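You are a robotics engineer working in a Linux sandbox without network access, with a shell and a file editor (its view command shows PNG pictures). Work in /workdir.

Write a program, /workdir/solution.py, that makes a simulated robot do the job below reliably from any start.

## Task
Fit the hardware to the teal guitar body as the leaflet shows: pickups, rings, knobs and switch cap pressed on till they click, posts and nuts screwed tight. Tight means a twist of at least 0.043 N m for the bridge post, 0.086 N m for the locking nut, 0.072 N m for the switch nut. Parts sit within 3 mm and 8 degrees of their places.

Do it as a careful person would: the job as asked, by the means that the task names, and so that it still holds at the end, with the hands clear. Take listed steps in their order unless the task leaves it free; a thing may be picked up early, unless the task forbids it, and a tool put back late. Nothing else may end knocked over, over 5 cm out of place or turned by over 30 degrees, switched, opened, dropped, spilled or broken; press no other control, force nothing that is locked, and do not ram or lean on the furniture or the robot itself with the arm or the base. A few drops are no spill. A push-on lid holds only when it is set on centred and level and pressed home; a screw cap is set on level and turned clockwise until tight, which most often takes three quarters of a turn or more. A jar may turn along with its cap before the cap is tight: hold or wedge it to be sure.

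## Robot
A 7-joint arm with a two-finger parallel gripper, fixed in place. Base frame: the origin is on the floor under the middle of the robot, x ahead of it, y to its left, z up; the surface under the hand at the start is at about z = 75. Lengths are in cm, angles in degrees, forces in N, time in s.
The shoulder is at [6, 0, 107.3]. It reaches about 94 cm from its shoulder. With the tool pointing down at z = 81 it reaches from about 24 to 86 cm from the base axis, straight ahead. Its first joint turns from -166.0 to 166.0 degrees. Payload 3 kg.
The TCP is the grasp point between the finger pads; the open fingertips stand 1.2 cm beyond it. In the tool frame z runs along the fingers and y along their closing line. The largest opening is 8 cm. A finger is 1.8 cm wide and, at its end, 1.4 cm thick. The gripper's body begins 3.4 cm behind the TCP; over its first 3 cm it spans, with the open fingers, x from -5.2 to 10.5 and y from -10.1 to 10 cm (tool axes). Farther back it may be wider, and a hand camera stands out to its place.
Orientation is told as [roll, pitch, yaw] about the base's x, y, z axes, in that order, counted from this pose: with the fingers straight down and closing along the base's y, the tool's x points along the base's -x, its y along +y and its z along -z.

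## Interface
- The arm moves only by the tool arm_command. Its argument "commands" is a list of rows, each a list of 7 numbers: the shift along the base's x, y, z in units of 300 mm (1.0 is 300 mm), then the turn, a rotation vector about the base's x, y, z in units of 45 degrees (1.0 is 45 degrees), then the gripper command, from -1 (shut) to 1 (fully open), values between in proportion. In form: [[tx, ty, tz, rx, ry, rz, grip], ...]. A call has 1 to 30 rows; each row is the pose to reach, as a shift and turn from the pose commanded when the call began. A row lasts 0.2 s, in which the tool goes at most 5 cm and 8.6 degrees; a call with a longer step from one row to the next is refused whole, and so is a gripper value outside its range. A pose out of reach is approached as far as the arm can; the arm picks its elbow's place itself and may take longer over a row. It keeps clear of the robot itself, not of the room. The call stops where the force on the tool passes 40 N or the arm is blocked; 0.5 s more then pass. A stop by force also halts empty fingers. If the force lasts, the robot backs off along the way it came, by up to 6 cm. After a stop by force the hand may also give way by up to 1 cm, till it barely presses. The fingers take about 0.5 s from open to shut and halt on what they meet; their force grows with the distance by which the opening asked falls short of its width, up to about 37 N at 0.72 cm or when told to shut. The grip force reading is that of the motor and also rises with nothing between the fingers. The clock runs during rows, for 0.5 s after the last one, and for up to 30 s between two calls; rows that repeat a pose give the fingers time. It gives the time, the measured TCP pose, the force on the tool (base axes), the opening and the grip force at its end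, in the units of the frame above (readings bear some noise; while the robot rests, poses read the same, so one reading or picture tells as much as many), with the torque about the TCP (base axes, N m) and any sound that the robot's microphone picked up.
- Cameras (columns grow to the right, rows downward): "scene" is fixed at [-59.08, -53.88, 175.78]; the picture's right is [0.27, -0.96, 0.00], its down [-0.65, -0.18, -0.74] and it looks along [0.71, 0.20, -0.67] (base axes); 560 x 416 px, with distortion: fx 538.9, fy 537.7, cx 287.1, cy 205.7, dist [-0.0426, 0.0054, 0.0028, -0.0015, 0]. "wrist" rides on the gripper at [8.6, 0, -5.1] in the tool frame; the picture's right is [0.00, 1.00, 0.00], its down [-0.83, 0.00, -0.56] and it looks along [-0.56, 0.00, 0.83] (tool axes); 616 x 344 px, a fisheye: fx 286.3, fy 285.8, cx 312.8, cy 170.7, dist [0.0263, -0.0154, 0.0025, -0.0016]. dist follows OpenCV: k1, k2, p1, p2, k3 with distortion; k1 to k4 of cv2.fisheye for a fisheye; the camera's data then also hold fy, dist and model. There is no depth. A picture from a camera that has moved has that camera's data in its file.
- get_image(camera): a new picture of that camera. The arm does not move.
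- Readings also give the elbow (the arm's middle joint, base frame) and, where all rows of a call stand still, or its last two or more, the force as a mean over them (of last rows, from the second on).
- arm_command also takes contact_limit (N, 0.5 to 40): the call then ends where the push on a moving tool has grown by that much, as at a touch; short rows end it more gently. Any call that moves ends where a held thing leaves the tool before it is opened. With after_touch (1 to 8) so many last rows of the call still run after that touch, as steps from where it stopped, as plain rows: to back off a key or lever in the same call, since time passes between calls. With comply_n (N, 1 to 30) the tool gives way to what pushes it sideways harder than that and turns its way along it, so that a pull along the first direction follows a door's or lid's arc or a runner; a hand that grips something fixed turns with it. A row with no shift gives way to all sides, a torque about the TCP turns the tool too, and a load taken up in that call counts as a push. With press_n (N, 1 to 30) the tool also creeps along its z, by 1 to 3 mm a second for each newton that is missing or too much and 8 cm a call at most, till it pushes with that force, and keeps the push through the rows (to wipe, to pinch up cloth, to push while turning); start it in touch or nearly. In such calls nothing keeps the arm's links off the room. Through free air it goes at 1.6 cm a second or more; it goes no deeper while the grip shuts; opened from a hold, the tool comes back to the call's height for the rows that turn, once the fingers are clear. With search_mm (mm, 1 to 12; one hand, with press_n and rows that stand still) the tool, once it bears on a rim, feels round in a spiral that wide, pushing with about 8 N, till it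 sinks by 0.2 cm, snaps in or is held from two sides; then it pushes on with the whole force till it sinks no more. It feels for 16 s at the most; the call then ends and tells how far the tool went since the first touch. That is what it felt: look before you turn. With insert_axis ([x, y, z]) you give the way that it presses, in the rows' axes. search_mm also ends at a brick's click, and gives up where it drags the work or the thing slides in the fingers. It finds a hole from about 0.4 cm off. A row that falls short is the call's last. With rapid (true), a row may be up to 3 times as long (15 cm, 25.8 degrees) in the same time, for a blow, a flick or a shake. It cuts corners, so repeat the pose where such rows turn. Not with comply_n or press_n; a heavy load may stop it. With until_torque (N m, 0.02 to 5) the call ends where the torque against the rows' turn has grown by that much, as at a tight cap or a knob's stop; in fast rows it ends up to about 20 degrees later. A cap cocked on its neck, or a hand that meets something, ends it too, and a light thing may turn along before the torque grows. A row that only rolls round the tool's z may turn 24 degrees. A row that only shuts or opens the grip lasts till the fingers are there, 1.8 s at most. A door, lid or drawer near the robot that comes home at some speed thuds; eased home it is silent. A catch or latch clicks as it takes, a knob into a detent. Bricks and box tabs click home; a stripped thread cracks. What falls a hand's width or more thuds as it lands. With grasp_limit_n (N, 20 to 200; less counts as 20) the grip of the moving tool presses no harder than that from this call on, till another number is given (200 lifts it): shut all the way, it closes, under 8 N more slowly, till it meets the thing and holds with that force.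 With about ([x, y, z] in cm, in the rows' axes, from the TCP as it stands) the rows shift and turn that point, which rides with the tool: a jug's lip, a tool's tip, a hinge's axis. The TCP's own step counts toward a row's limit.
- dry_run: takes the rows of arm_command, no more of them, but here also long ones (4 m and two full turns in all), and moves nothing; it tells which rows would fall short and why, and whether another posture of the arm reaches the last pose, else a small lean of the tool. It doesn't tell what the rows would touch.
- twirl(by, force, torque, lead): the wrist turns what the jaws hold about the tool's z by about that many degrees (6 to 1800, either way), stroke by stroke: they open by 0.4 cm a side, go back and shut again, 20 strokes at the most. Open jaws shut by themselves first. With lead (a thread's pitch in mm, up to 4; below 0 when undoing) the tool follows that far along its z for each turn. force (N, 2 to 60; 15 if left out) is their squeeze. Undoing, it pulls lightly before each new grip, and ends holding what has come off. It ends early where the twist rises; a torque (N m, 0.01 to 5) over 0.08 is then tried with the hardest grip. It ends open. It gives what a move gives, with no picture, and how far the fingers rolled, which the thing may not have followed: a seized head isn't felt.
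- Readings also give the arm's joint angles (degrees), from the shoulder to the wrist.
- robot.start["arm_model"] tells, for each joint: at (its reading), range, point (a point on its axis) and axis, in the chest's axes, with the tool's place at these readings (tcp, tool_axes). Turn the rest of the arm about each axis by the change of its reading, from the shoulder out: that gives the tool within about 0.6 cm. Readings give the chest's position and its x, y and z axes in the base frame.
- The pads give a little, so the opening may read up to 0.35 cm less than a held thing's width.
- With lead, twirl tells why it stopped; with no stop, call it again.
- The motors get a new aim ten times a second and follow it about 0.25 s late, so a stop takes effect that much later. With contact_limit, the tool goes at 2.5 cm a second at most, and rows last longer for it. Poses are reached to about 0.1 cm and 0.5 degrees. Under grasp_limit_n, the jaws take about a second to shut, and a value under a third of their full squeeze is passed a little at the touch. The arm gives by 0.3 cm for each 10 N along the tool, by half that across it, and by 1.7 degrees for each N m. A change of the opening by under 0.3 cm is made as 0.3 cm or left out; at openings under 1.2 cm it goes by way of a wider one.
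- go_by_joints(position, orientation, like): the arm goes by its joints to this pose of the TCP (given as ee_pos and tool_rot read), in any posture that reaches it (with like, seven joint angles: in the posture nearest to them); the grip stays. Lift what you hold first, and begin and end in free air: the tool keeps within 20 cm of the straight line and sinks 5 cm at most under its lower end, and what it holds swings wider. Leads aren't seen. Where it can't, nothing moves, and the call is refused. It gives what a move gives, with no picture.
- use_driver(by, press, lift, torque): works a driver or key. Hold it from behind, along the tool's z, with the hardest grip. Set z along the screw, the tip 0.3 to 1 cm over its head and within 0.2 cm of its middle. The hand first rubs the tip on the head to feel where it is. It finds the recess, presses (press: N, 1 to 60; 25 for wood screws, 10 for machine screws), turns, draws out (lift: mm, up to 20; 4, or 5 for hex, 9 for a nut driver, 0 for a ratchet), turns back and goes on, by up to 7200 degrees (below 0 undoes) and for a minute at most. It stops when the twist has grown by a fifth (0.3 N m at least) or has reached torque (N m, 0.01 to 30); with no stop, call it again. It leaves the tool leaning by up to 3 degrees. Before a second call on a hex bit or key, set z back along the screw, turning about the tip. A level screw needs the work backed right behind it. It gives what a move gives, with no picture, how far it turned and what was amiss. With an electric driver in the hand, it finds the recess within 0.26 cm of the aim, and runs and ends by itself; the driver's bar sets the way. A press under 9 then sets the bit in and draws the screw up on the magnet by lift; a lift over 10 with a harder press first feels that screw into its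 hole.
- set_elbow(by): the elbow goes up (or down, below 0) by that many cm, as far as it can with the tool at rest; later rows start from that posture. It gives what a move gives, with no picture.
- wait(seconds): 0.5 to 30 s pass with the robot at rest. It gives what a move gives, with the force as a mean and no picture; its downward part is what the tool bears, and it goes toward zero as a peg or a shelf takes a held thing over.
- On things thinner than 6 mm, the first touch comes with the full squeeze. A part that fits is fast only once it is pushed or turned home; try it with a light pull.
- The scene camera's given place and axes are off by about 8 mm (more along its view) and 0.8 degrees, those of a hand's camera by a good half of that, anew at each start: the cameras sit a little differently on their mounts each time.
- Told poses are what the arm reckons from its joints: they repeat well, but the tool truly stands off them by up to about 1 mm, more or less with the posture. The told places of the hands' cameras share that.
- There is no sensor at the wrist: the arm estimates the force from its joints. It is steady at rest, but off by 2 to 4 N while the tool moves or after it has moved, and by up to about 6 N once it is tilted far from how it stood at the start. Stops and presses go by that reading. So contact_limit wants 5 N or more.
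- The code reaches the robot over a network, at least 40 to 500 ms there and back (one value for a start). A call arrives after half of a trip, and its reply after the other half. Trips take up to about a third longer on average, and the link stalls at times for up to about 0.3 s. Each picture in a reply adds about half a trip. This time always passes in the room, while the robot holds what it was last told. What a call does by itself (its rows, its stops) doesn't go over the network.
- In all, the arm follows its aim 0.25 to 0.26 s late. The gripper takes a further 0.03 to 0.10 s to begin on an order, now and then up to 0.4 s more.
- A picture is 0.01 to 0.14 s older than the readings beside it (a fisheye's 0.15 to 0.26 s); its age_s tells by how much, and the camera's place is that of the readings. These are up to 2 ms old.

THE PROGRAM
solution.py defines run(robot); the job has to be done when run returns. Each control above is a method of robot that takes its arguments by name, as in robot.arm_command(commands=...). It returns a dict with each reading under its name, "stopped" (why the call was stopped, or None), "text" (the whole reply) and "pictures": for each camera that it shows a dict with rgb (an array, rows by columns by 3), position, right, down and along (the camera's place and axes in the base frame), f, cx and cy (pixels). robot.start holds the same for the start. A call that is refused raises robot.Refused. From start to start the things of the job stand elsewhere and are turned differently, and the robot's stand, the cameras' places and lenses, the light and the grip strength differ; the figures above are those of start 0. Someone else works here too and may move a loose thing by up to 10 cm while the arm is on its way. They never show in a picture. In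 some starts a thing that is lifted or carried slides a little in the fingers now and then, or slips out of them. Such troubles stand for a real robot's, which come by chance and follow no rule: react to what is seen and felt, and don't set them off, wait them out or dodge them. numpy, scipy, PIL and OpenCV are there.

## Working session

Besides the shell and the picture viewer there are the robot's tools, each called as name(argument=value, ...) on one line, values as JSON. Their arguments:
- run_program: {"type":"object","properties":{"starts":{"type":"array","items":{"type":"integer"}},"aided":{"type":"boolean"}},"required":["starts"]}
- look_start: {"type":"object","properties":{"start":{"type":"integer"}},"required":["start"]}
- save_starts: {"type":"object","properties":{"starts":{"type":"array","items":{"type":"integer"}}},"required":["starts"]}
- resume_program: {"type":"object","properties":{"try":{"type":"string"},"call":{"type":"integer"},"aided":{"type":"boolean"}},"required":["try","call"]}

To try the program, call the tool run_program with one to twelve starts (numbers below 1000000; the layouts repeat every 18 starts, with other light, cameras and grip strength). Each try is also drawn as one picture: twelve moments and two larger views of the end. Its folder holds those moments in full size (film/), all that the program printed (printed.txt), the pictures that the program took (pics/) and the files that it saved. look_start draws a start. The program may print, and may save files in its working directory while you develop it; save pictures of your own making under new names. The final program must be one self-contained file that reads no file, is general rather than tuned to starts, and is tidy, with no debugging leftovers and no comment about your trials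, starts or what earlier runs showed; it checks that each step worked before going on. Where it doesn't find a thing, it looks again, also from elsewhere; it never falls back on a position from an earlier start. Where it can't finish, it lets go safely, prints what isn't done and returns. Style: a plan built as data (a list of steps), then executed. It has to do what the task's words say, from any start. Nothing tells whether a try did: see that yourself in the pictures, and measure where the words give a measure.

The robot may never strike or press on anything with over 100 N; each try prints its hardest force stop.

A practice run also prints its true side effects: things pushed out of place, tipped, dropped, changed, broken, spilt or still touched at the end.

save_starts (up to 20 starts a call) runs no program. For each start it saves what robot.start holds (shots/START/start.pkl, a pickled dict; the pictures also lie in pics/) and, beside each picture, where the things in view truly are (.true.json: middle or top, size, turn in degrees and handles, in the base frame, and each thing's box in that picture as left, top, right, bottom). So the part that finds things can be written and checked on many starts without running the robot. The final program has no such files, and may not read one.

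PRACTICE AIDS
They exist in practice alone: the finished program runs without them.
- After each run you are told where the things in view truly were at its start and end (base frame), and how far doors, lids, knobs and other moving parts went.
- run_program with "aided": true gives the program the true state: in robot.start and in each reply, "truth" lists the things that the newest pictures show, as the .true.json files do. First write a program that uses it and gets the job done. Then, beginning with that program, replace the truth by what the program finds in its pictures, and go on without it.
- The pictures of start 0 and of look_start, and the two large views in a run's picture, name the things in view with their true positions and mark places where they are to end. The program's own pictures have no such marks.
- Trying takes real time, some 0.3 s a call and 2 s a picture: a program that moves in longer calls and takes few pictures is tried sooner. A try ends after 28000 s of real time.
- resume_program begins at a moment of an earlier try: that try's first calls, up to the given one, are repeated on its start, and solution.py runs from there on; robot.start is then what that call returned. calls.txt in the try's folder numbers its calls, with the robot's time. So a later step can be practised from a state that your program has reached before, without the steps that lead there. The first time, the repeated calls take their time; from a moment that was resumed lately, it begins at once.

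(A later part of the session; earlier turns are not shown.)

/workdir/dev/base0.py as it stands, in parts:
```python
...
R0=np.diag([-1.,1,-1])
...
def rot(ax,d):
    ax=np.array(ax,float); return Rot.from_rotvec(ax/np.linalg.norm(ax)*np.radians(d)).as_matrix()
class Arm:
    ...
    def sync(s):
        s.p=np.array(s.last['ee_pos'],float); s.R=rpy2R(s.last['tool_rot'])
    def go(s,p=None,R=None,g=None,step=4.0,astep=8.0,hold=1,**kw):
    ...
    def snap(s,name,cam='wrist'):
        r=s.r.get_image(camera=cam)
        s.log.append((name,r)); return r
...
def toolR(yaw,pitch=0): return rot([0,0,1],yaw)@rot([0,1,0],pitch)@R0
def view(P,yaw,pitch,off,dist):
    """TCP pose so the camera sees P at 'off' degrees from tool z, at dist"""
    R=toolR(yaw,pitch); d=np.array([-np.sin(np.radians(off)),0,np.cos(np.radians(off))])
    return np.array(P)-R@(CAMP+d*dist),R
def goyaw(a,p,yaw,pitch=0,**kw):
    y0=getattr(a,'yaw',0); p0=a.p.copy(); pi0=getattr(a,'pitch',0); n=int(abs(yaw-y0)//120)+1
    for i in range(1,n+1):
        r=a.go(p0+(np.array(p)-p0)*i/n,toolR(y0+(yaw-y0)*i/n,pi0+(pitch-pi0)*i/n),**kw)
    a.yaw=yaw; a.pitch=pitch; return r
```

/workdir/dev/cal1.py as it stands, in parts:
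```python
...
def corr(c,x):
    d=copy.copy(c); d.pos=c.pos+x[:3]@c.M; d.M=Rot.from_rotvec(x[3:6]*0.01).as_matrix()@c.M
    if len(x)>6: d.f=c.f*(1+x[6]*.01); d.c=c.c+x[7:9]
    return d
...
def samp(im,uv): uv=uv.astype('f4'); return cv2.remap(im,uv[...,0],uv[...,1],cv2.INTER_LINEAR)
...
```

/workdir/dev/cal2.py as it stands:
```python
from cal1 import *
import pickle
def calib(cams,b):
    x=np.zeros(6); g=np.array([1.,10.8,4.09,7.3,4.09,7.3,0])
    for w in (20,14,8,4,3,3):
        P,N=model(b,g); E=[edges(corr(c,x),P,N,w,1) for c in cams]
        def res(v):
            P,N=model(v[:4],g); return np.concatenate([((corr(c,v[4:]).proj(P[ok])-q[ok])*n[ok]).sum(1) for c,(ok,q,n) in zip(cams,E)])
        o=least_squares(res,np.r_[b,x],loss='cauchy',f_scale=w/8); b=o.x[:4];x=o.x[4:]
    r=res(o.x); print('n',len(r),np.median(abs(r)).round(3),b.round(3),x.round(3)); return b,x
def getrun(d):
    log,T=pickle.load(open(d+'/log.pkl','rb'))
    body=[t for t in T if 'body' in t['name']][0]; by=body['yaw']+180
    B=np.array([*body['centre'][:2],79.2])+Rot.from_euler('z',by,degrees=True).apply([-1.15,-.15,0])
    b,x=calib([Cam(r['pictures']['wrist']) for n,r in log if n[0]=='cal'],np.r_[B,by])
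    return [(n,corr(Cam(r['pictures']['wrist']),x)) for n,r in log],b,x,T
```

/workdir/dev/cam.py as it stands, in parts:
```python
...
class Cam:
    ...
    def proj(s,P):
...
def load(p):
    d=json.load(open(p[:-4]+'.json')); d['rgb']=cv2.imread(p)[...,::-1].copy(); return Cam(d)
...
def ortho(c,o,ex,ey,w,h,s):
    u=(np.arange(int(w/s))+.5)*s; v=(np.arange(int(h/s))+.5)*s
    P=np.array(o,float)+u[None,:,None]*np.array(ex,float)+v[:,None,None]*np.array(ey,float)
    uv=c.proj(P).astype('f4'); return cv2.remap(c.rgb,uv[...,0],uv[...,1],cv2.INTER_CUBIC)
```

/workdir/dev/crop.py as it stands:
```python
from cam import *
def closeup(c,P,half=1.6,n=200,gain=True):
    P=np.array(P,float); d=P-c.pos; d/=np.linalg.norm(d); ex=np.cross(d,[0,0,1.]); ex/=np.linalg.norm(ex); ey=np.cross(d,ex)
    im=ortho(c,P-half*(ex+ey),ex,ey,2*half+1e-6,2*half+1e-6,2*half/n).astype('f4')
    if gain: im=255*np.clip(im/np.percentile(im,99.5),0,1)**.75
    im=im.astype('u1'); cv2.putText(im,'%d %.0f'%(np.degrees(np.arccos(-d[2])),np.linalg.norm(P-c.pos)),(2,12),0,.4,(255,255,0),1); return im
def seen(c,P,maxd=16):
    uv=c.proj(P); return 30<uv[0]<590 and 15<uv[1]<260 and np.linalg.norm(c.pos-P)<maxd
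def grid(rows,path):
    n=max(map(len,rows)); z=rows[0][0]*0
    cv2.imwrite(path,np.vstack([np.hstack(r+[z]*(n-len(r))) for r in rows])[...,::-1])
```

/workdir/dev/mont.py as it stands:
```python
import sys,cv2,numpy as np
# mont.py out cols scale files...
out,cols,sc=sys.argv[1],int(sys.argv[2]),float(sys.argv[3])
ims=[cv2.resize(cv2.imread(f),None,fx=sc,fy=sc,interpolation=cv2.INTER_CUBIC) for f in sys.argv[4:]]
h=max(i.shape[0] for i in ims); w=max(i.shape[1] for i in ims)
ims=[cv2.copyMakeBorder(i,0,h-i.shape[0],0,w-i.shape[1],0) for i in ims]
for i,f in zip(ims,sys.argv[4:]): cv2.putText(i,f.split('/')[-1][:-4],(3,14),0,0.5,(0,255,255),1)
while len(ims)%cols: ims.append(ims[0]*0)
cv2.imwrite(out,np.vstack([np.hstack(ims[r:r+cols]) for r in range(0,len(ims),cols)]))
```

View /workdir/pics/m.png

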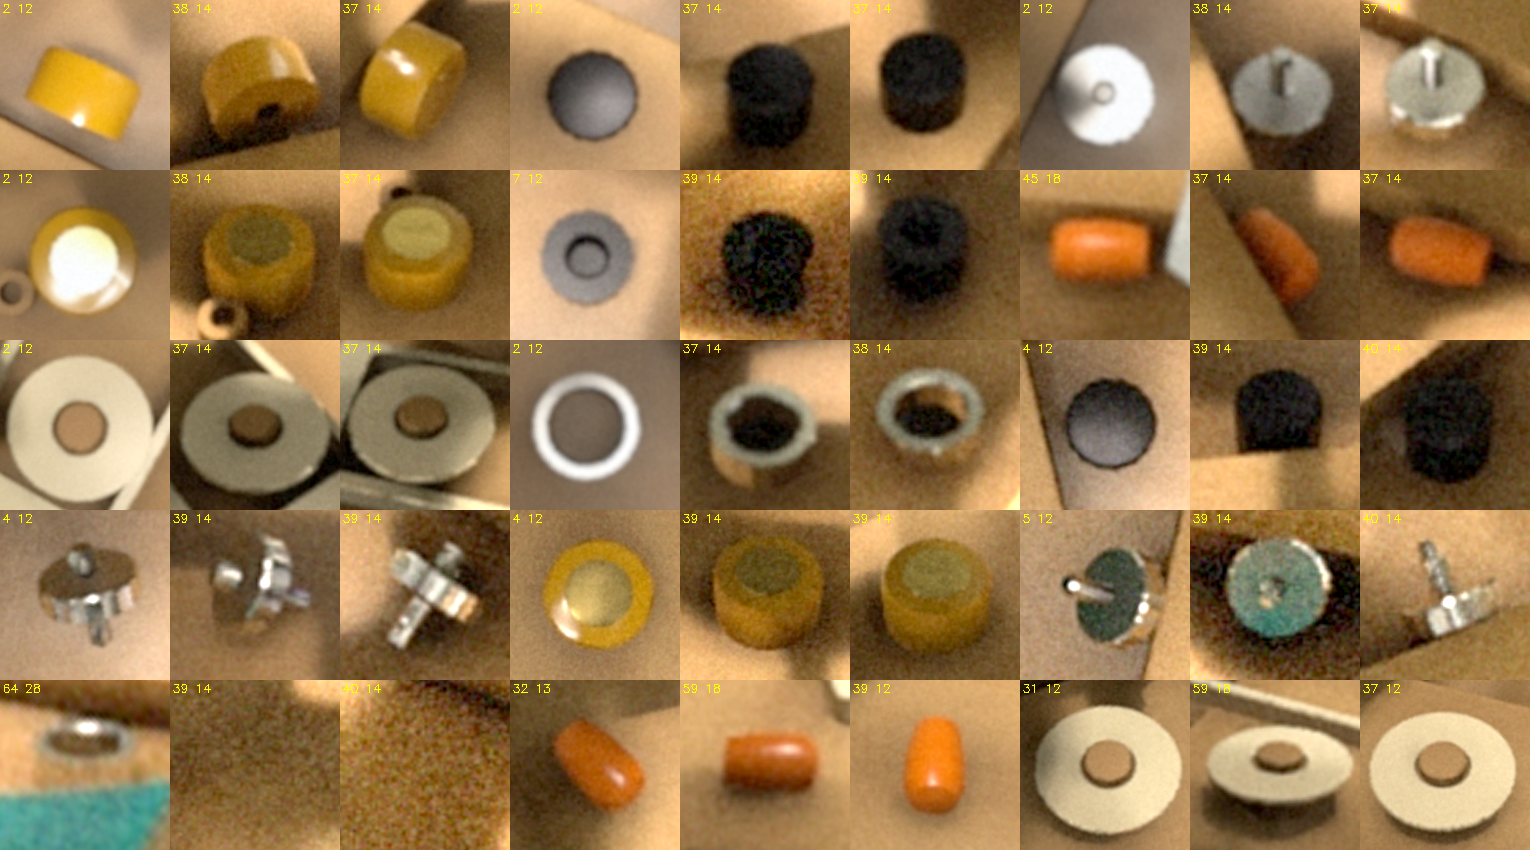

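View /workdir/pics/m2.png

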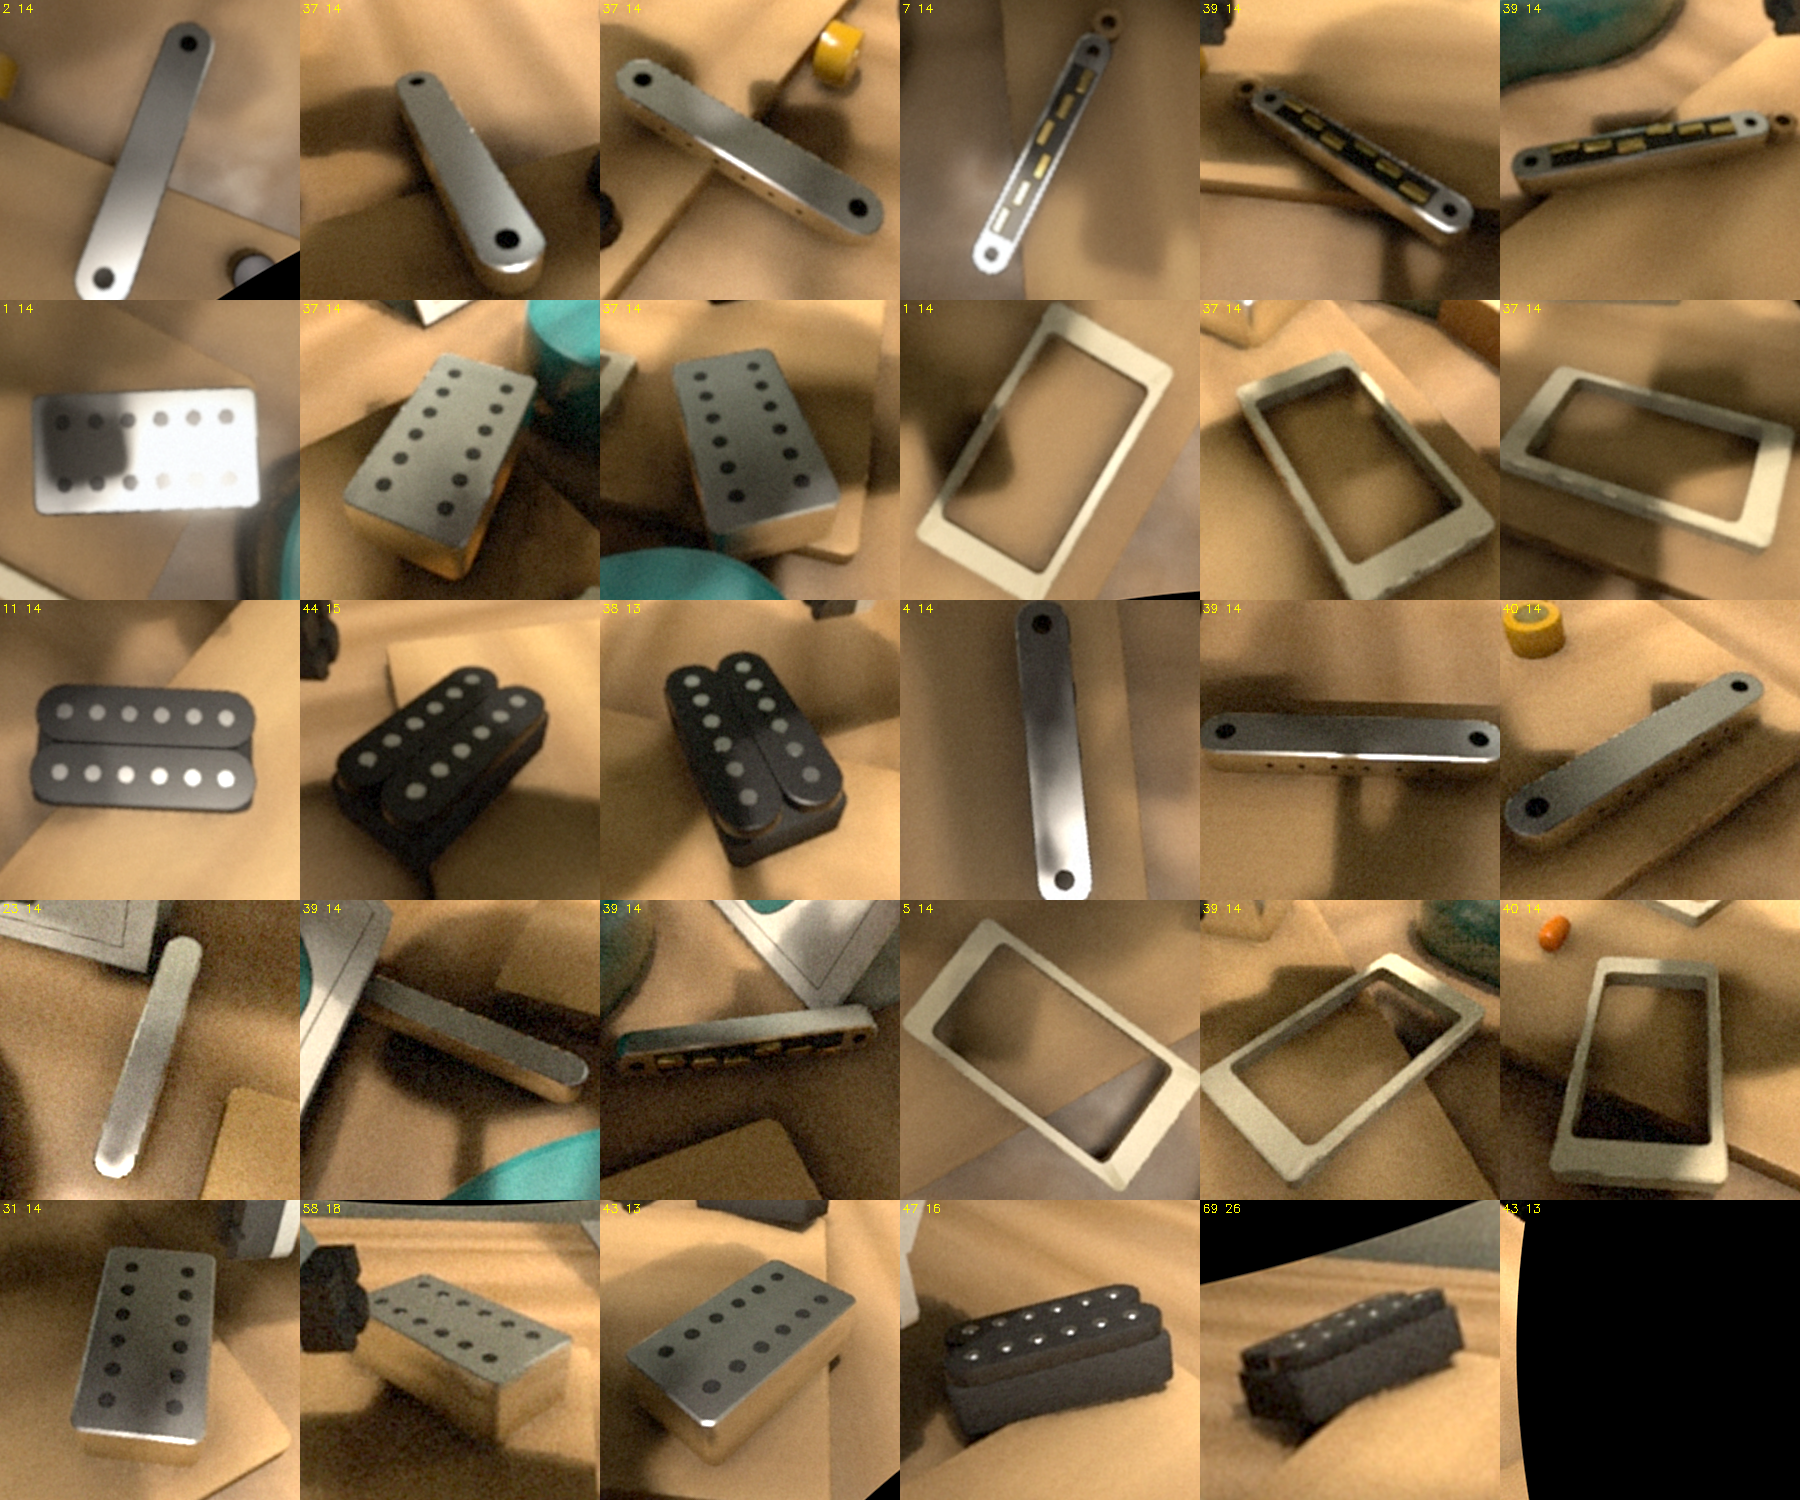

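```bash
cd /workdir
cat > dev/e5.py <<'EOF'
def run(robot):
    a=Arm(robot)
    # start 9: bare table left of the neck board
    P=np.array([47,60,75.])
    a.go([45,58,100],g=-1)
    def probe(yaw,R,z0,tag):
        a.go(P+[0,0,z0+4],R); a.go(P+[0,0,z0],R)
        r=a.go(P+[0,0,0.5],R,step=.45,contact_limit=5,hold=0)
        print(tag,r['ee_pos'],r['tool_rot'],r['torque'],r['ft_force'],r['joint angles'][3:])
        a.go(P+[0,0,14],R)
    for pit in (0,15,-15,-25,-32,-40,-50):
        probe(90,toolR(90,pit),3 if pit>-20 else 9,pit)
    a.go(P+[0,0,16],toolR(90,0))
    for pit in (30,40,47,54,62,70):
        probe(90,toolR(90,pit),3 if pit<35 else 7 if pit<60 else 10,pit)
    a.go(P+[0,0,16],toolR(90,0))
    for ro in (20,30,45):
        probe(90,rot([0,1,0],ro)@toolR(90),4 if ro<25 else 9,('roll',ro))
    a.go(P+[0,0,20],toolR(90,0))
    a.go([45,0,115],toolR(60,0),g=1)
    a.go([35,-40,120],toolR(0,0)); 
    a.go([33,-42,116],toolR(-30,25)); a.snap('s','scene')
    a.go([33,-42,116],toolR(60,0)@rot([1,0,0],0)); a.snap('s','scene')
    a.go([33,-42,116],rot([1,0,0],-25)@toolR(60,0),g=0); a.snap('s','scene')
EOF
cat dev/base0.py dev/e5.py > solution.py
```

```text
(no output)
```

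run_program(starts=[9])

```text
start 9: the program ran to its end; ended at 140 s after 76 calls; force stops 0; side effects: none; picture: runs/007_start9/film.png
truly, at the start (base frame, cm): teal guitar body middle [47.6, 7.5, 78.2], turned -90.0 degrees; tailpiece middle [59.4, -33.8, 76.7], turned -17.0 degrees; bridge middle [53.5, -23.8, 76.8], turned 57.0 degrees; switch plate middle [41.0, 45.6, 77.2], turned -94.0 degrees; bridge post middle [48.6, -35.3, 76.0], turned 162.0 degrees; bridge post middle [43.4, -20.5, 77.1], turned -56.0 degrees; locking nut middle [40.6, -35.1, 75.6], turned -128.0 degrees; locking nut middle [53.5, -14.9, 75.6], turned -83.0 degrees; chrome pickup middle [61.8, 34.0, 77.2], turned 168.0 degrees; black pickup middle [58.6, 44.2, 77.2], turned -94.0 degrees; pickup ring middle [42.4, 35.3, 76.5], turned 116.0 degrees; pickup ring middle [52.2, 34.4, 76.5], turned -4.0 degrees; switch nut middle [57.6, 49.5, 75.9], turned -6.0 degrees; switch cap middle [33.5, 42.7, 75.5], turned -105.0 degrees; control knob middle [37.1, -16.9, 76.3], turned -109.0 degrees; control knob middle [41.5, -29.3, 76.8], turned -58.0 degrees
truly, at the end (base frame, cm): teal guitar body middle [47.6, 7.5, 78.2], turned -90.0 degrees; tailpiece middle [59.4, -33.8, 76.7], turned -17.0 degrees; bridge middle [53.5, -23.8, 76.8], turned 57.0 degrees; switch plate middle [41.0, 45.6, 77.2], turned -94.0 degrees; bridge post middle [48.6, -35.3, 76.0], turned 162.0 degrees; bridge post middle [43.4, -20.5, 77.1], turned -56.0 degrees; locking nut middle [40.6, -35.1, 75.6], turned -128.0 degrees; locking nut middle [53.5, -14.9, 75.6], turned -83.0 degrees; chrome pickup middle [61.8, 34.0, 77.2], turned 168.0 degrees; black pickup middle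 [58.6, 44.2, 77.2], turned -94.0 degrees; pickup ring middle [42.4, 35.3, 76.5], turned 116.0 degrees; pickup ring middle [52.2, 34.4, 76.5], turned -4.0 degrees; control knob middle [37.1, -16.9, 76.3], turned -109.0 degrees; control knob middle [41.5, -29.3, 76.8], turned -58.0 degrees; control knob middle [33.5, -23.2, 76.2], turned 87.0 degrees
now lies on the row's line, as far along as the tool got
15 [47.05, 60.05, 76.39] [0.1, 14.9, 90.1] [-0.18, -0.17, 0.13] [-1.3, -0.9, 0.3] [58.4, -14.9, 69.6, -26.2]
stopped stopped in row 6: the force on the tool changed by as much as was asked; the commanded pose now lies on the row's line, as far along as the tool got
-15 [47.02, 59.96, 76.39] [-0.1, -15.1, 90.0] [0.03, -0.1, 0.22] [-1.6, -0.6, -0.3] [91.1, -6.8, 25.2, -35.2]
stopped stopped in row 19: the force on the tool changed by as much as was asked; the commanded pose now lies on the row's line, as far along as the tool got
-25 [46.95, 59.96, 76.44] [0.1, -25.1, 90.0] [0.09, -0.18, 0.03] [-1.2, 0.1, -0.7] [96.4, -2.5, 13.3, -43.1]
stopped stopped in row 18: the force on the tool changed by as much as was asked; the commanded pose now lies on the row's line, as far along as the tool got
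-32 [47.07, 60.11, 76.81] [-0.1, -31.7, 90.2] [0.3, -0.02, 0.02] [-2.2, 0.0, -0.2] [98.8, -0.8, 6.5, -49.1]
stopped stopped in row 14: the force on the tool changed by as much as was asked; the commanded pose now lies on the row's line, as far along as the tool got
-40 [46.98, 59.97, 78.32] [0.1, -39.9, 89.7] [0.13, 0.01, -0.04] [-1.3, -0.6, 0.8] [102.6, -0.5, -0.6, -55.5]
stopped stopped in row 10: the force on the tool changed by as much as was asked; the commanded pose now lies on the row's line, as far along as the tool got
-50 [46.98, 59.97, 80.12] [-0.2, -49.7, 90.3] [0.06, 0.0, 0.0] [-1.6, -0.6, 1.4] [105.4, -4.7, -6.9, -62.2]
30 [46.74, 59.69, 79.22] [0.1, 25.6, 89.8] [-0.3, -0.09, 0.06] [-1.0, -0.7, -0.1] [26.0, -11.0, 95.6, -29.4]
40 [46.73, 59.6, 82.1] [0.2, 25.8, 90.3] [-0.35, -0.07, 0.18] [-0.9, 0.5, -0.3] [35.2, -11.9, 94.0, -29.4]
47 [46.46, 59.29, 83.64] [-0.2, 26.4, 90.1] [-0.28, -0.18, 0.1] [-1.0, -0.8, 0.4] [40.7, -0.7, 92.7, -32.4]
54 [46.37, 59.02, 85.35] [-0.1, 26.5, 90.1] [-0.32, 0.14, 0.26] [0.2, -0.8, -0.4] [43.5, -1.1, 92.9, -32.6]
62 [46.26, 58.9, 83.36] [-0.1, 26.6, 90.1] [-0.33, 0.14, 0.09] [-0.4, -0.6, 1.3] [44.7, -1.0, 90.8, -32.2]
70 [46.19, 58.76, 83.31] [0.1, 27.0, 90.2] [-0.23, 0.06, -0.03] [-0.3, -0.4, 0.5] [44.8, 0.1, 91.2, -32.6]
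('roll', 20) [46.17, 58.8, 83.31] [26.3, -40.0, 72.4] [0.36, -0.02, 0.12] [-0.2, -0.9, 0.9] [98.3, 66.6, 33.6, -90.7]
('roll', 30) [46.22, 58.78, 83.33] [38.1, -36.5, 65.0] [0.36, -0.09, 0.22] [0.3, -0.8, 0.7] [95.0, 65.1, 43.4, -83.5]
('roll', 45) [46.21, 58.8, 83.31] [53.8, -28.9, 56.5] [0.42, 0.14, 0.03] [-0.2, -2.3, -0.1] [88.6, 64.6, 57.5, -73.5]
```

```bash
cd /workdir; grep -v ^stopped runs/007_start9/printed.txt; python3 dev/mont.py pics/m.png 3 1.1 $(ls runs/007_start9/pics/*scene.png | tail -n +2)
```

```text
0 [46.94, 59.96, 76.21] [0.0, 0.2, 89.8] [-0.09, -0.19, 0.04] [-1.8, -0.6, 1.0] [78.6, -10.7, 45.9, -28.6]
15 [47.05, 60.05, 76.39] [0.1, 14.9, 90.1] [-0.18, -0.17, 0.13] [-1.3, -0.9, 0.3] [58.4, -14.9, 69.6, -26.2]
-15 [47.02, 59.96, 76.39] [-0.1, -15.1, 90.0] [0.03, -0.1, 0.22] [-1.6, -0.6, -0.3] [91.1, -6.8, 25.2, -35.2]
-25 [46.95, 59.96, 76.44] [0.1, -25.1, 90.0] [0.09, -0.18, 0.03] [-1.2, 0.1, -0.7] [96.4, -2.5, 13.3, -43.1]
-32 [47.07, 60.11, 76.81] [-0.1, -31.7, 90.2] [0.3, -0.02, 0.02] [-2.2, 0.0, -0.2] [98.8, -0.8, 6.5, -49.1]
-40 [46.98, 59.97, 78.32] [0.1, -39.9, 89.7] [0.13, 0.01, -0.04] [-1.3, -0.6, 0.8] [102.6, -0.5, -0.6, -55.5]
-50 [46.98, 59.97, 80.12] [-0.2, -49.7, 90.3] [0.06, 0.0, 0.0] [-1.6, -0.6, 1.4] [105.4, -4.7, -6.9, -62.2]
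30 [46.74, 59.69, 79.22] [0.1, 25.6, 89.8] [-0.3, -0.09, 0.06] [-1.0, -0.7, -0.1] [26.0, -11.0, 95.6, -29.4]
40 [46.73, 59.6, 82.1] [0.2, 25.8, 90.3] [-0.35, -0.07, 0.18] [-0.9, 0.5, -0.3] [35.2, -11.9, 94.0, -29.4]
47 [46.46, 59.29, 83.64] [-0.2, 26.4, 90.1] [-0.28, -0.18, 0.1] [-1.0, -0.8, 0.4] [40.7, -0.7, 92.7, -32.4]
54 [46.37, 59.02, 85.35] [-0.1, 26.5, 90.1] [-0.32, 0.14, 0.26] [0.2, -0.8, -0.4] [43.5, -1.1, 92.9, -32.6]
62 [46.26, 58.9, 83.36] [-0.1, 26.6, 90.1] [-0.33, 0.14, 0.09] [-0.4, -0.6, 1.3] [44.7, -1.0, 90.8, -32.2]
70 [46.19, 58.76, 83.31] [0.1, 27.0, 90.2] [-0.23, 0.06, -0.03] [-0.3, -0.4, 0.5] [44.8, 0.1, 91.2, -32.6]
('roll', 20) [46.17, 58.8, 83.31] [26.3, -40.0, 72.4] [0.36, -0.02, 0.12] [-0.2, -0.9, 0.9] [98.3, 66.6, 33.6, -90.7]
('roll', 30) [46.22, 58.78, 83.33] [38.1, -36.5, 65.0] [0.36, -0.09, 0.22] [0.3, -0.8, 0.7] [95.0, 65.1, 43.4, -83.5]
('roll', 45) [46.21, 58.8, 83.31] [53.8, -28.9, 56.5] [0.42, 0.14, 0.03] [-0.2, -2.3, -0.1] [88.6, 64.6, 57.5, -73.5]
```

View /workdir/pics/m.png

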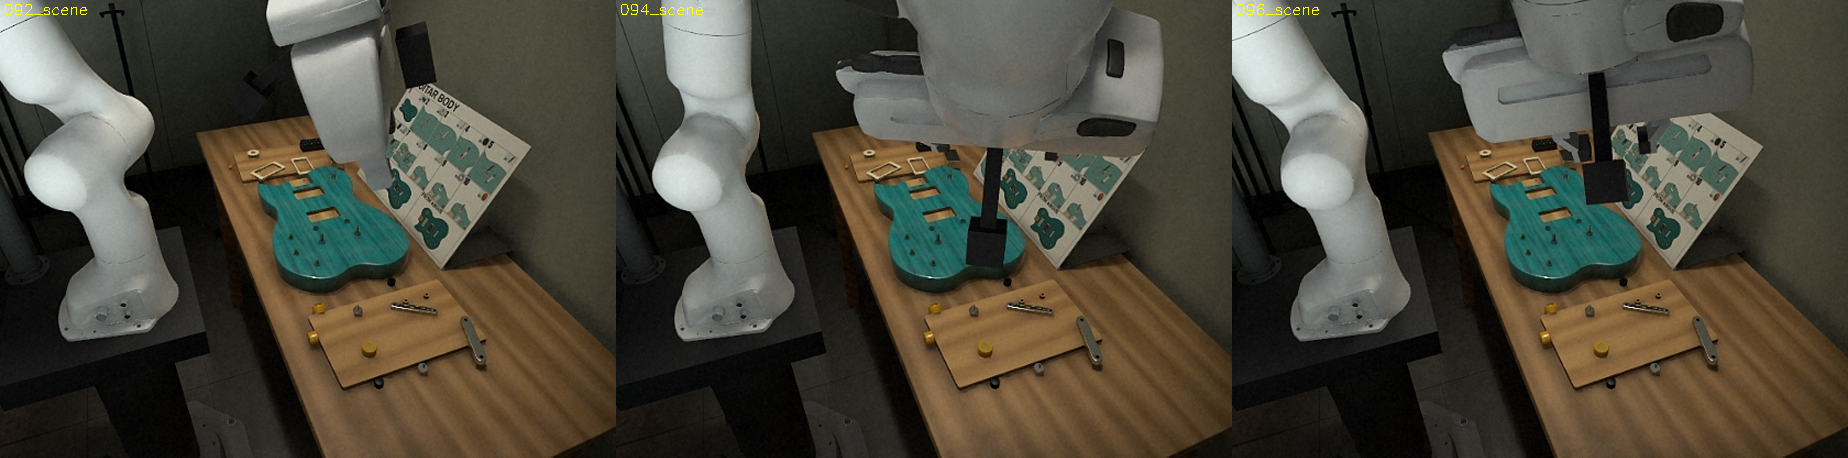

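```bash
cd /workdir; grep -m3 -v -e '^stopped stopped in row [0-9]*: the force' -e '^[-0-9(]' runs/007_start9/printed.txt; cat > dev/e5.py <<'EOF'
def run(robot):
    a=Arm(robot)
    P=np.array([-2,-55,75.])
    a.go([30,-40,105],g=-1); a.go([0,-55,100])
    def probe(yaw,R,z0,tag):
        a.go(P+[0,0,z0],R)
        r=a.go(P+[0,0,0.5],R,step=.45,contact_limit=5,hold=0)
        print(tag,r['ee_pos'],r['tool_rot'],r['torque'],r['ft_force'],r['joint angles'])
        a.go(P+[0,0,12],R)
    Y=20
    for pit in (40,47,54,62,70):
        probe(90,toolR(Y,pit),4 if pit<45 else 7 if pit<60 else 9,pit)
    a.go(P+[0,0,16],toolR(-70,0))
    for ro in (18,25,35):
        probe(90,rot([0,0,1],-70)@rot([1,0,0],ro)@R0,4 if ro<20 else 7,('roll',ro))
    r=a.go(P+[0,0,20],toolR(-70,0))
    r=a.go([-10,-95,90]); print(r['text'])
    r=robot.arm_command(commands=[[0,0,0,0,0,0,-1]]*2); print(r['text'])
    print(robot.dry_run(commands=[[0,-1,0,0,0,0,-1],[1,1,0,0,0,3,1]]))
EOF
cat dev/base0.py dev/e5.py > solution.py
cat > dev/fg.py <<'EOF'
from cal2 import *
from crop import *
L,b,x,T=getrun('runs/006_start4')
log,T=pickle.load(open('runs/006_start4/log.pkl','rb'))
out=[]
for i in (3,7):
    c=L[i][1]; r=log[i][1]; R=Rot.from_euler('xyz',r['tool_rot'],degrees=True).as_matrix()@np.diag([-1.,1,-1]); p=np.array(r['ee_pos'])
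    s=.02; im=ortho(c,p+R@[.9,-8,-4.5],R[:,1],R[:,2],16,6.5,s); im=(255*(im/255)**.5).astype('u1')
    for y in range(-8,9): cv2.line(im,(int((y+8)/s),0),(int((y+8)/s),400),(255,255,0) if y%4==0 else (128,128,0))
    for z in range(-4,2): cv2.line(im,(0,int((z+4.5)/s)),(800,int((z+4.5)/s)),(255,255,0) if z==0 else (128,128,0))
    out.append(im); print((c.pos-p)@R)
grid([out],'pics/m.png')
EOF
python3 dev/fg.py
```

```text
n 511 0.151 [52.488  6.499 79.152 90.13 ] [ 0.122  0.079 -0.171  0.289 -0.168  0.361]Traceback (most recent call last):
  File "/workdir/dev/fg.py", line 7, in <module>
    c=L[i][1]; r=log[i][1]; R=Rot.from_euler('xyz',r['tool_rot'],degrees=True).as_matrix()@np.diag([-1.,1,-1]); p=np.array(r['ee_pos'])
                                                   ~^^^^^^^^^^^^
KeyError: 'tool_rot'
```

run_program(starts=[0])

```text
start 0: the program ran to its end; ended at 65 s after 31 calls; force stops 0; side effects: none; picture: runs/008_start0/film.png
truly, at the start (base frame, cm): teal guitar body middle [38.9, -21.2, 78.2], turned -135.0 degrees; tailpiece middle [16.6, -59.1, 76.7], turned -172.0 degrees; bridge middle [19.4, -52.0, 76.8], turned -129.0 degrees; switch plate middle [60.5, 11.0, 77.2], turned -135.0 degrees; bridge post middle [14.9, -43.2, 77.1], turned 142.0 degrees; bridge post middle [25.5, -48.1, 77.1], turned 58.0 degrees; locking nut middle [2.2, -40.3, 76.7], turned 19.0 degrees; locking nut middle [6.4, -36.8, 76.7], turned -35.0 degrees; chrome pickup middle [68.8, -13.6, 77.1], turned -169.0 degrees; black pickup middle [75.0, -6.9, 77.2], turned -121.0 degrees; pickup ring middle [56.2, -0.4, 76.5], turned -16.0 degrees; pickup ring middle [70.2, 7.9, 76.3], turned -56.0 degrees; switch nut middle [66.1, 14.0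, 75.4], turned 113.0 degrees; switch cap middle [68.5, -4.4, 76.7], turned -46.0 degrees; control knob middle [19.1, -41.0, 76.8], turned -28.0 degrees; control knob middle [3.5, -45.9, 76.8], turned -157.0 degrees
truly, at the end (base frame, cm): teal guitar body middle [38.9, -21.2, 78.2], turned -135.0 degrees; tailpiece middle [16.6, -59.1, 76.7], turned -172.0 degrees; bridge middle [19.4, -52.0, 76.8], turned -129.0 degrees; switch plate middle [60.5, 11.0, 77.2], turned -135.0 degrees; bridge post middle [14.9, -43.2, 77.1], turned 142.0 degrees; bridge post middle [25.5, -48.1, 77.1], turned 58.0 degrees; locking nut middle [2.2, -40.3, 76.7], turned 19.0 degrees; locking nut middle [6.4, -36.8, 76.7], turned -35.0 degrees; chrome pickup middle [68.8, -13.6, 77.1], turned -169.0 degrees; black pickup middle [75.0, -6.9, 77.2], turned -121.0 degrees; pickup ring middle [70.2, 7.9, 76.3], turned -56.0 degrees; switch nut middle [66.1, 14.0, 75.4], turned 113.0 degrees; control knob middle [19.1, -41.0, 76.8], turned -28.0 degrees; control knob middle [3.5, -45.9, 76.8], turned -157.0 degrees; control knob middle [14.2, -30.1, 75.7], turned 43.0 degrees; hardware rack middle [14.1, -46.7, 76.0], turned -129.0 degrees
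m on something outside); the commanded pose is now the measured one
70 [-2.08, -55.2, 80.76] [-1.3, 70.0, 18.6] [0.0, 0.04, -0.16] [0.7, -0.5, 0.1] [-11.5, 85.3, -64.1, 130.2, 7.1, 15.7, -76.8]
stopped stopped in row 7: the force on the tool changed by as much as was asked; the commanded pose now lies on the row's line, as far along as the tool got
('roll', 18) [-1.99, -55.02, 76.63] [18.2, -0.2, -69.9] [0.08, 0.14, -0.03] [1.0, 0.0, 2.7] [-57.5, 49.7, -46.8, 112.0, 62.1, 60.5, -72.2]
stopped stopped in row 14: the force on the tool changed by as much as was asked; the commanded pose now lies on the row's line, as far along as the tool got
('roll', 25) [-2.03, -54.95, 76.71] [24.6, 0.2, -69.9] [0.08, 0.18, 0.01] [1.5, 0.3, 3.8] [-62.4, 49.8, -44.6, 108.9, 61.1, 66.8, -72.5]
stopped stopped in row 12: the force on the tool changed by as much as was asked; the commanded pose now lies on the row's line, as far along as the tool got
('roll', 35) [-1.94, -55.05, 77.56] [34.9, 0.1, -70.2] [0.08, 0.13, 0.12] [1.1, 0.5, 2.4] [-69.5, 50.6, -41.8, 103.5, 60.6, 77.7, -72.9]
t: 62.5
ee_pos: [-6.8, -79.34, 92.06]
tool_rot: [0.2, -0.1, -69.9]
ft_force: [0.3, 0.5, -0.6]
torque: [-0.05, -0.01, 0.02]
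grip_width: 0.0
grip_force: 28.6
joint angles: [-86.4, 72.9, -43.6, 31.4, 41.8, 83.8, -37.7]
elbow: [2.31, -32.29, 110.9]
out of reach, approached as far as the arm can: row 7 (row 7: the arm is stretched; short by 1.1 cm and 0.0 degrees)
joints allow a turn about the tool's z of: [150.0, -170.0]
chest position: [-0.01, 0.02, 107.3]
chest axes: [[1.0, 0.0, 0.0], [0.0, 1.0, 0.0], [0.0, 0.0, 1.0]]
hardest press of base, trunk or arm so far: 42 N
stops so far: 1
t: 64.3
ee_pos: [-6.89, -79.39, 91.92]
tool_rot: [0.2, -0.1, -69.9]
ft_force: [0.6, 1.2, 0.7]
mean force: [1.1, 0.97, 0.34]
torque: [-0.23, -0.06, 0.14]
grip_width: 0.0
grip_force: 28.4
joint angles: [-87.4, 73.9, -43.3, 29.3, 41.7, 84.3, -37.2]
elbow: [1.79, -32.19, 110.32]
joints allow a turn about the tool's z of: [150.0, -170.0]
chest position: [-0.01, 0.02, 107.3]
chest axes: [[1.0, 0.0, 0.0], [0.0, 1.0, 0.0], [0.0, 0.0, 1.0]]
hardest press of base, trunk or arm so far: 42 N
stops so far: 1
{'stopped': None, 'text': 'would fall short: row 1, 2 (row 1: the arm is stretched; short by 29.9 cm and 0.0 degrees; another posture of the arm reaches the last pose)', 'would fall short': 'row 1, 2 (row 1: the arm is stretched; short by 29.9 cm and 0.0 degrees; another posture of the arm reaches the last pose)', 'pictures': {}}
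```

View /workdir/pics/m.png

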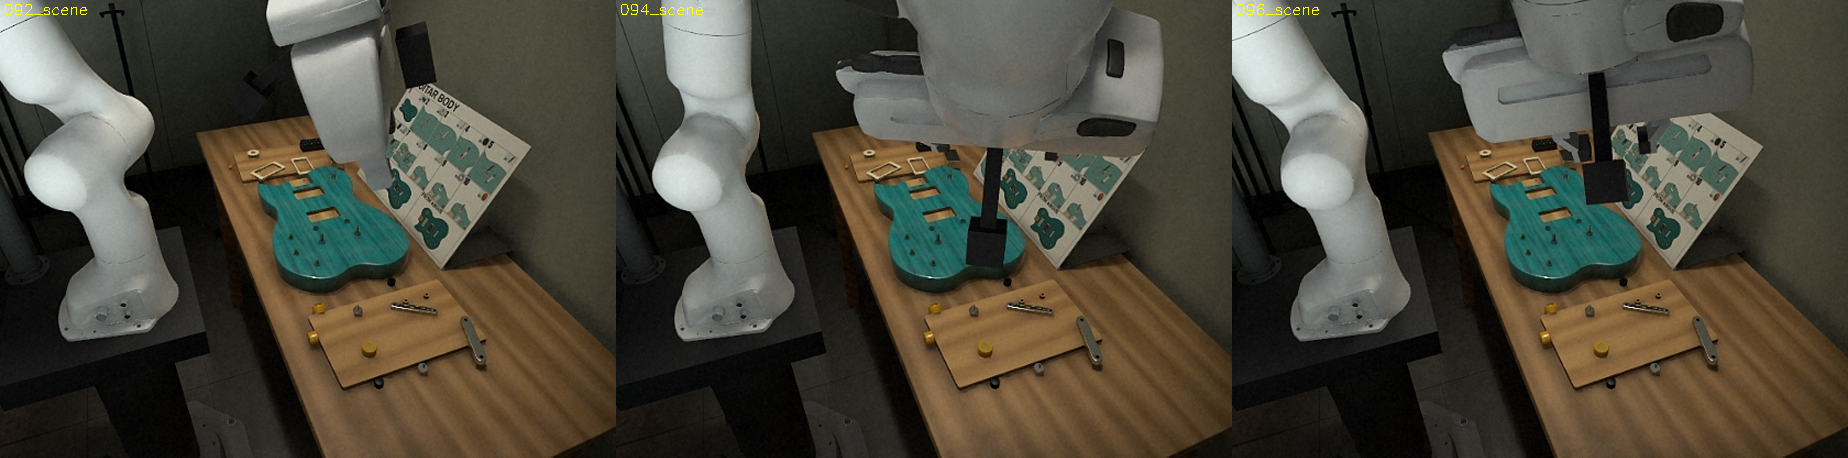

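```bash
cd /workdir; head -10 runs/008_start0/printed.txt | cut -c1-220
sed -i 's/r=log\[i\]\[1\]; R=.*/c0=Cam(log[i][1]["pictures"]["wrist"]); R=c0.M.T@np.array([[0,1,0],[-.8271,0,-.562],[-.562,0,.8271]]); p=c0.pos-R@[8.6,0,-5.08]/' dev/fg.py; python3 dev/fg.py; python3 -c "
import pickle
log,T=pickle.load(open('/workdir/runs/006_start4/log.pkl','rb')); print({k:v for k,v in log[0][1].items() if k not in('pictures','truth')})"
```

```text
stopped stopped in row 8: the force on the tool changed by as much as was asked; the commanded pose now lies on the row's line, as far along as the tool got
40 [-1.95, -54.95, 76.57] [-0.2, 40.0, 19.9] [0.09, 0.08, 0.0] [1.9, 1.3, 0.0] [-34.1, 57.4, -51.2, 130.5, 9.1, 6.4, -97.4]
stopped stopped in row 14: the force on the tool changed by as much as was asked; the commanded pose now lies on the row's line, as far along as the tool got
47 [-1.99, -55.11, 76.51] [0.3, 47.0, 20.2] [0.2, 0.04, -0.12] [0.8, -0.8, 1.3] [-28.3, 64.7, -54.7, 129.8, 8.3, 7.4, -91.3]
stopped stopped in row 14: the force on the tool changed by as much as was asked; the commanded pose now lies on the row's line, as far along as the tool got
54 [-2.03, -54.98, 76.58] [-0.3, 53.7, 19.7] [0.22, -0.22, -0.08] [0.2, 0.1, 2.0] [-22.8, 72.1, -57.2, 129.7, 9.7, 8.6, -86.5]
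stopped stopped in row 16: the force on the tool changed by as much as was asked; the commanded pose now lies on the row's line, as far along as the tool got
62 [-2.02, -54.94, 77.57] [-0.1, 62.5, 20.0] [0.15, 0.1, -0.04] [1.2, -0.3, 0.3] [-16.5, 80.4, -60.3, 129.5, 8.6, 11.9, -80.2]
stopped stopped in row 13: the arm was blocked (forearm on something outside); the commanded pose is now the measured one
70 [-2.08, -55.2, 80.76] [-1.3, 70.0, 18.6] [0.0, 0.04, -0.16] [0.7, -0.5, 0.1] [-11.5, 85.3, -64.1, 130.2, 7.1, 15.7, -76.8]
n 511 0.151 [52.488  6.499 79.152 90.13 ] [ 0.122  0.079 -0.171  0.289 -0.168  0.361]
[ 8.63044783  0.12220182 -5.2655438 ]
[ 8.63044783  0.12220182 -5.2655438 ]
{'stopped': None, 'text': 'taken', 'taken': ''}
```

View /workdir/pics/m.png

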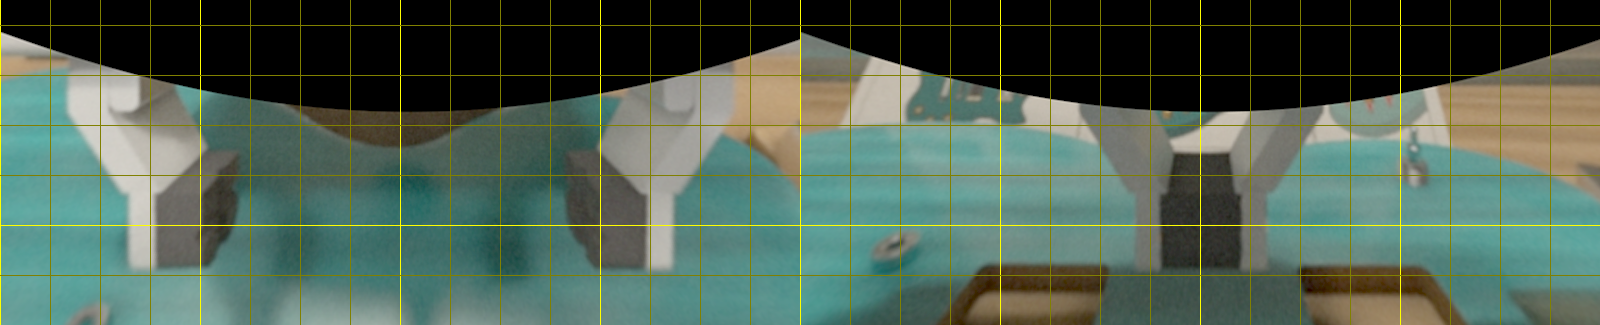

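```bash
cd /workdir
cat > dev/fx3.py <<'EOF'
from cal1 import *
from crop import *
from scipy.optimize import minimize
d=np.load('dev/cal7.npz'); b=d['b']; C=[corr(c,d['x']) for c in cams]
R=Rot.from_euler('z',b[3],degrees=True).as_matrix()
for c in C: c.g=cv2.GaussianBlur(np.sqrt(c.rgb.astype('f4')),(0,0),.7)
t=np.linspace(0,2*np.pi,40,endpoint=False); U=np.stack([np.cos(t),np.sin(t),0*t],1)
def score(v,cs,rs):
    s=0
    for c in cs:
        for r in rs:
            P=b[:3]+R@v[:3]
            a=samp(c.g,c.proj(P+U*(r-.035))[None]); e=samp(c.g,c.proj(P+U*(r+.035))[None])
            s+=np.tanh(np.linalg.norm(a-e,axis=-1)/2.5).mean()
    return -s/len(cs)
rows=[]
for nm,p,rs in [('pot',(-5,9.8,.95),[.3]),('pot',(-10.3,10.45,.95),[.3]),('pot',(-15,7.55,.95),[.3]),('flange',(-8.75,3.9,.3),[.7]),('flange',(-8.65,-4.25,.3),[.7]),('stud',(-8.75,3.9,2.),[.26]),('stud',(-8.65,-4.25,2.),[.26]),('bush',(-3.8,3.6,.5),[.6,.3]),('bush',(-3.95,-3.95,.5),[.6,.3]),('sw',(15.2,-8.6,.8),[.58]),('swtop',(15.2,-8.6,2.3),[.2])]:
    P=b[:3]+R@p; cs=sorted([c for c in C if seen(c,P,24)],key=lambda c:np.linalg.norm(c.pos-P))[:7]
    rng=np.random.default_rng(0); X=np.array(p)+rng.uniform(-.3,.3,(500,3)); sc=[score(v,cs,rs) for v in X]
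    o=minimize(lambda v:score(v,cs,np.array(rs)*v[3]),np.r_[X[np.argmin(sc)],1],method='Nelder-Mead',options=dict(initial_simplex=np.r_[X[np.argmin(sc)],1]+np.vstack([np.zeros(4),np.eye(4)*.05])))
    print(nm,len(cs),o.x[:3].round(2),(np.array(rs)*o.x[3]).round(2),round(o.fun,2))
EOF
python3 dev/fx3.py
```

```text
pot 7 [-4.99  9.81  1.15] [0.3] -0.62
pot 7 [-10.2   10.4    1.16] [0.31] -0.58
pot 3 [-14.81   7.56   1.11] [0.28] -0.73
flange 7 [-8.58  4.1   0.33] [0.7] -0.62
flange 7 [-8.58 -4.11  0.35] [0.69] -0.52
stud 7 [-8.61  4.06  2.17] [0.26] -0.53
stud 7 [-8.59 -4.08  2.23] [0.23] -0.47
bush 7 [-3.79  3.69  0.49] [0.59 0.3 ] -1.26
bush 7 [-3.83 -3.65  0.59] [0.58 0.29] -1.24
sw 6 [15.01 -8.4   0.85] [0.54] -0.44
swtop 5 [15.   -8.41  2.28] [0.2] -0.61
```

```bash
cd /workdir
cat > dev/mech0.py <<'EOF'
import sys,os; sys.path.insert(0,'/workdir/dev'); 
def short(r): return ' | '.join(l for l in r['text'].split('\n') if not l.startswith(('joint','elbow','chest')))
def calibrate(a,T):
    cwd=os.getcwd(); os.chdir('/workdir')
    import cal2; os.chdir(cwd)
    body=[t for t in T if 'body' in t['name']][0]; by=body['yaw']+180
    Rb=rot([0,0,1],by); B=np.array([*body['centre'][:2],79.2])+Rb@[-1.15,-.15,0]; f=by-90; cs=[]
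    for yaw,pitch,off,d in ((0,0,30,22),(-80,0,30,16),(-80,35,34,17),(90,35,34,17),(90,0,30,16)):
        p,R=view(B+Rb@[5.9,0,0],f+yaw,pitch,off,d); goyaw(a,p,f+yaw,pitch,hold=2); cs.append(cal2.Cam(a.snap('c')['pictures']['wrist']))
    b,x=cal2.calib(cs,np.r_[B,by]); return b,x
def travel(a,p,yaw,g=None,z=88):
    a.go([*a.p[:2],max(z,a.p[2])],hold=0); goyaw(a,[p[0],p[1],z],yaw,0,g=g,hold=0); return a.go(p,hold=2)
def G(w): return w/4-1
def pick(a,P,yaw,w,tip):
    travel(a,[P[0],P[1],tip+1.2+2.5],yaw,G(min(8,w+1.4))); a.go([P[0],P[1],tip+1.2],step=1,hold=2)
    r=a.go(g=-1,hold=3); print('pick',short(r)); return r
def still(a,n=3,**kw):
    r=a.r.arm_command(commands=[[0,0,0,0,0,0,a.g]]*n,**kw); a.last=r; print(kw,short(r)); return r
def twirl(a,**kw):
    r=a.r.twirl(**kw); a.last=r; a.sync(); a.g=G(r['grip_width']); print('twirl',kw,short(r)); return r
EOF
cat > dev/e6.py <<'EOF'
def run(robot):
    a=Arm(robot); T=robot.start['truth']
    b,x=calibrate(a,T); Rb=rot([0,0,1],b[3])
    for P,s in (([46.8,-28.3],3.7),([57.4,-15.6],-3.7)):
        pick(a,P,0,1.8,76.1+.3)
        S=b[:3]+Rb@[-3.8,s,.55]
        r=travel(a,S+[0,0,1.5+.3],0); print(S,short(r)); a.snap('x')
        if s>0:
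            r=a.go(S+[0,0,.8],step=.15,contact_limit=5); print(short(r))
        r=still(a,press_n=6,search_mm=3); a.sync(); a.snap('x')
        twirl(a,by=720,force=15,torque=.06,lead=1)
        a.snap('x')
        twirl(a,by=1080,force=15,torque=.06,lead=1)
        a.snap('x')
    a.go(a.p+[0,0,5]); a.snap('x')
EOF
cat dev/base0.py dev/mech0.py dev/e6.py > solution.py
```

```text
(no output)
```

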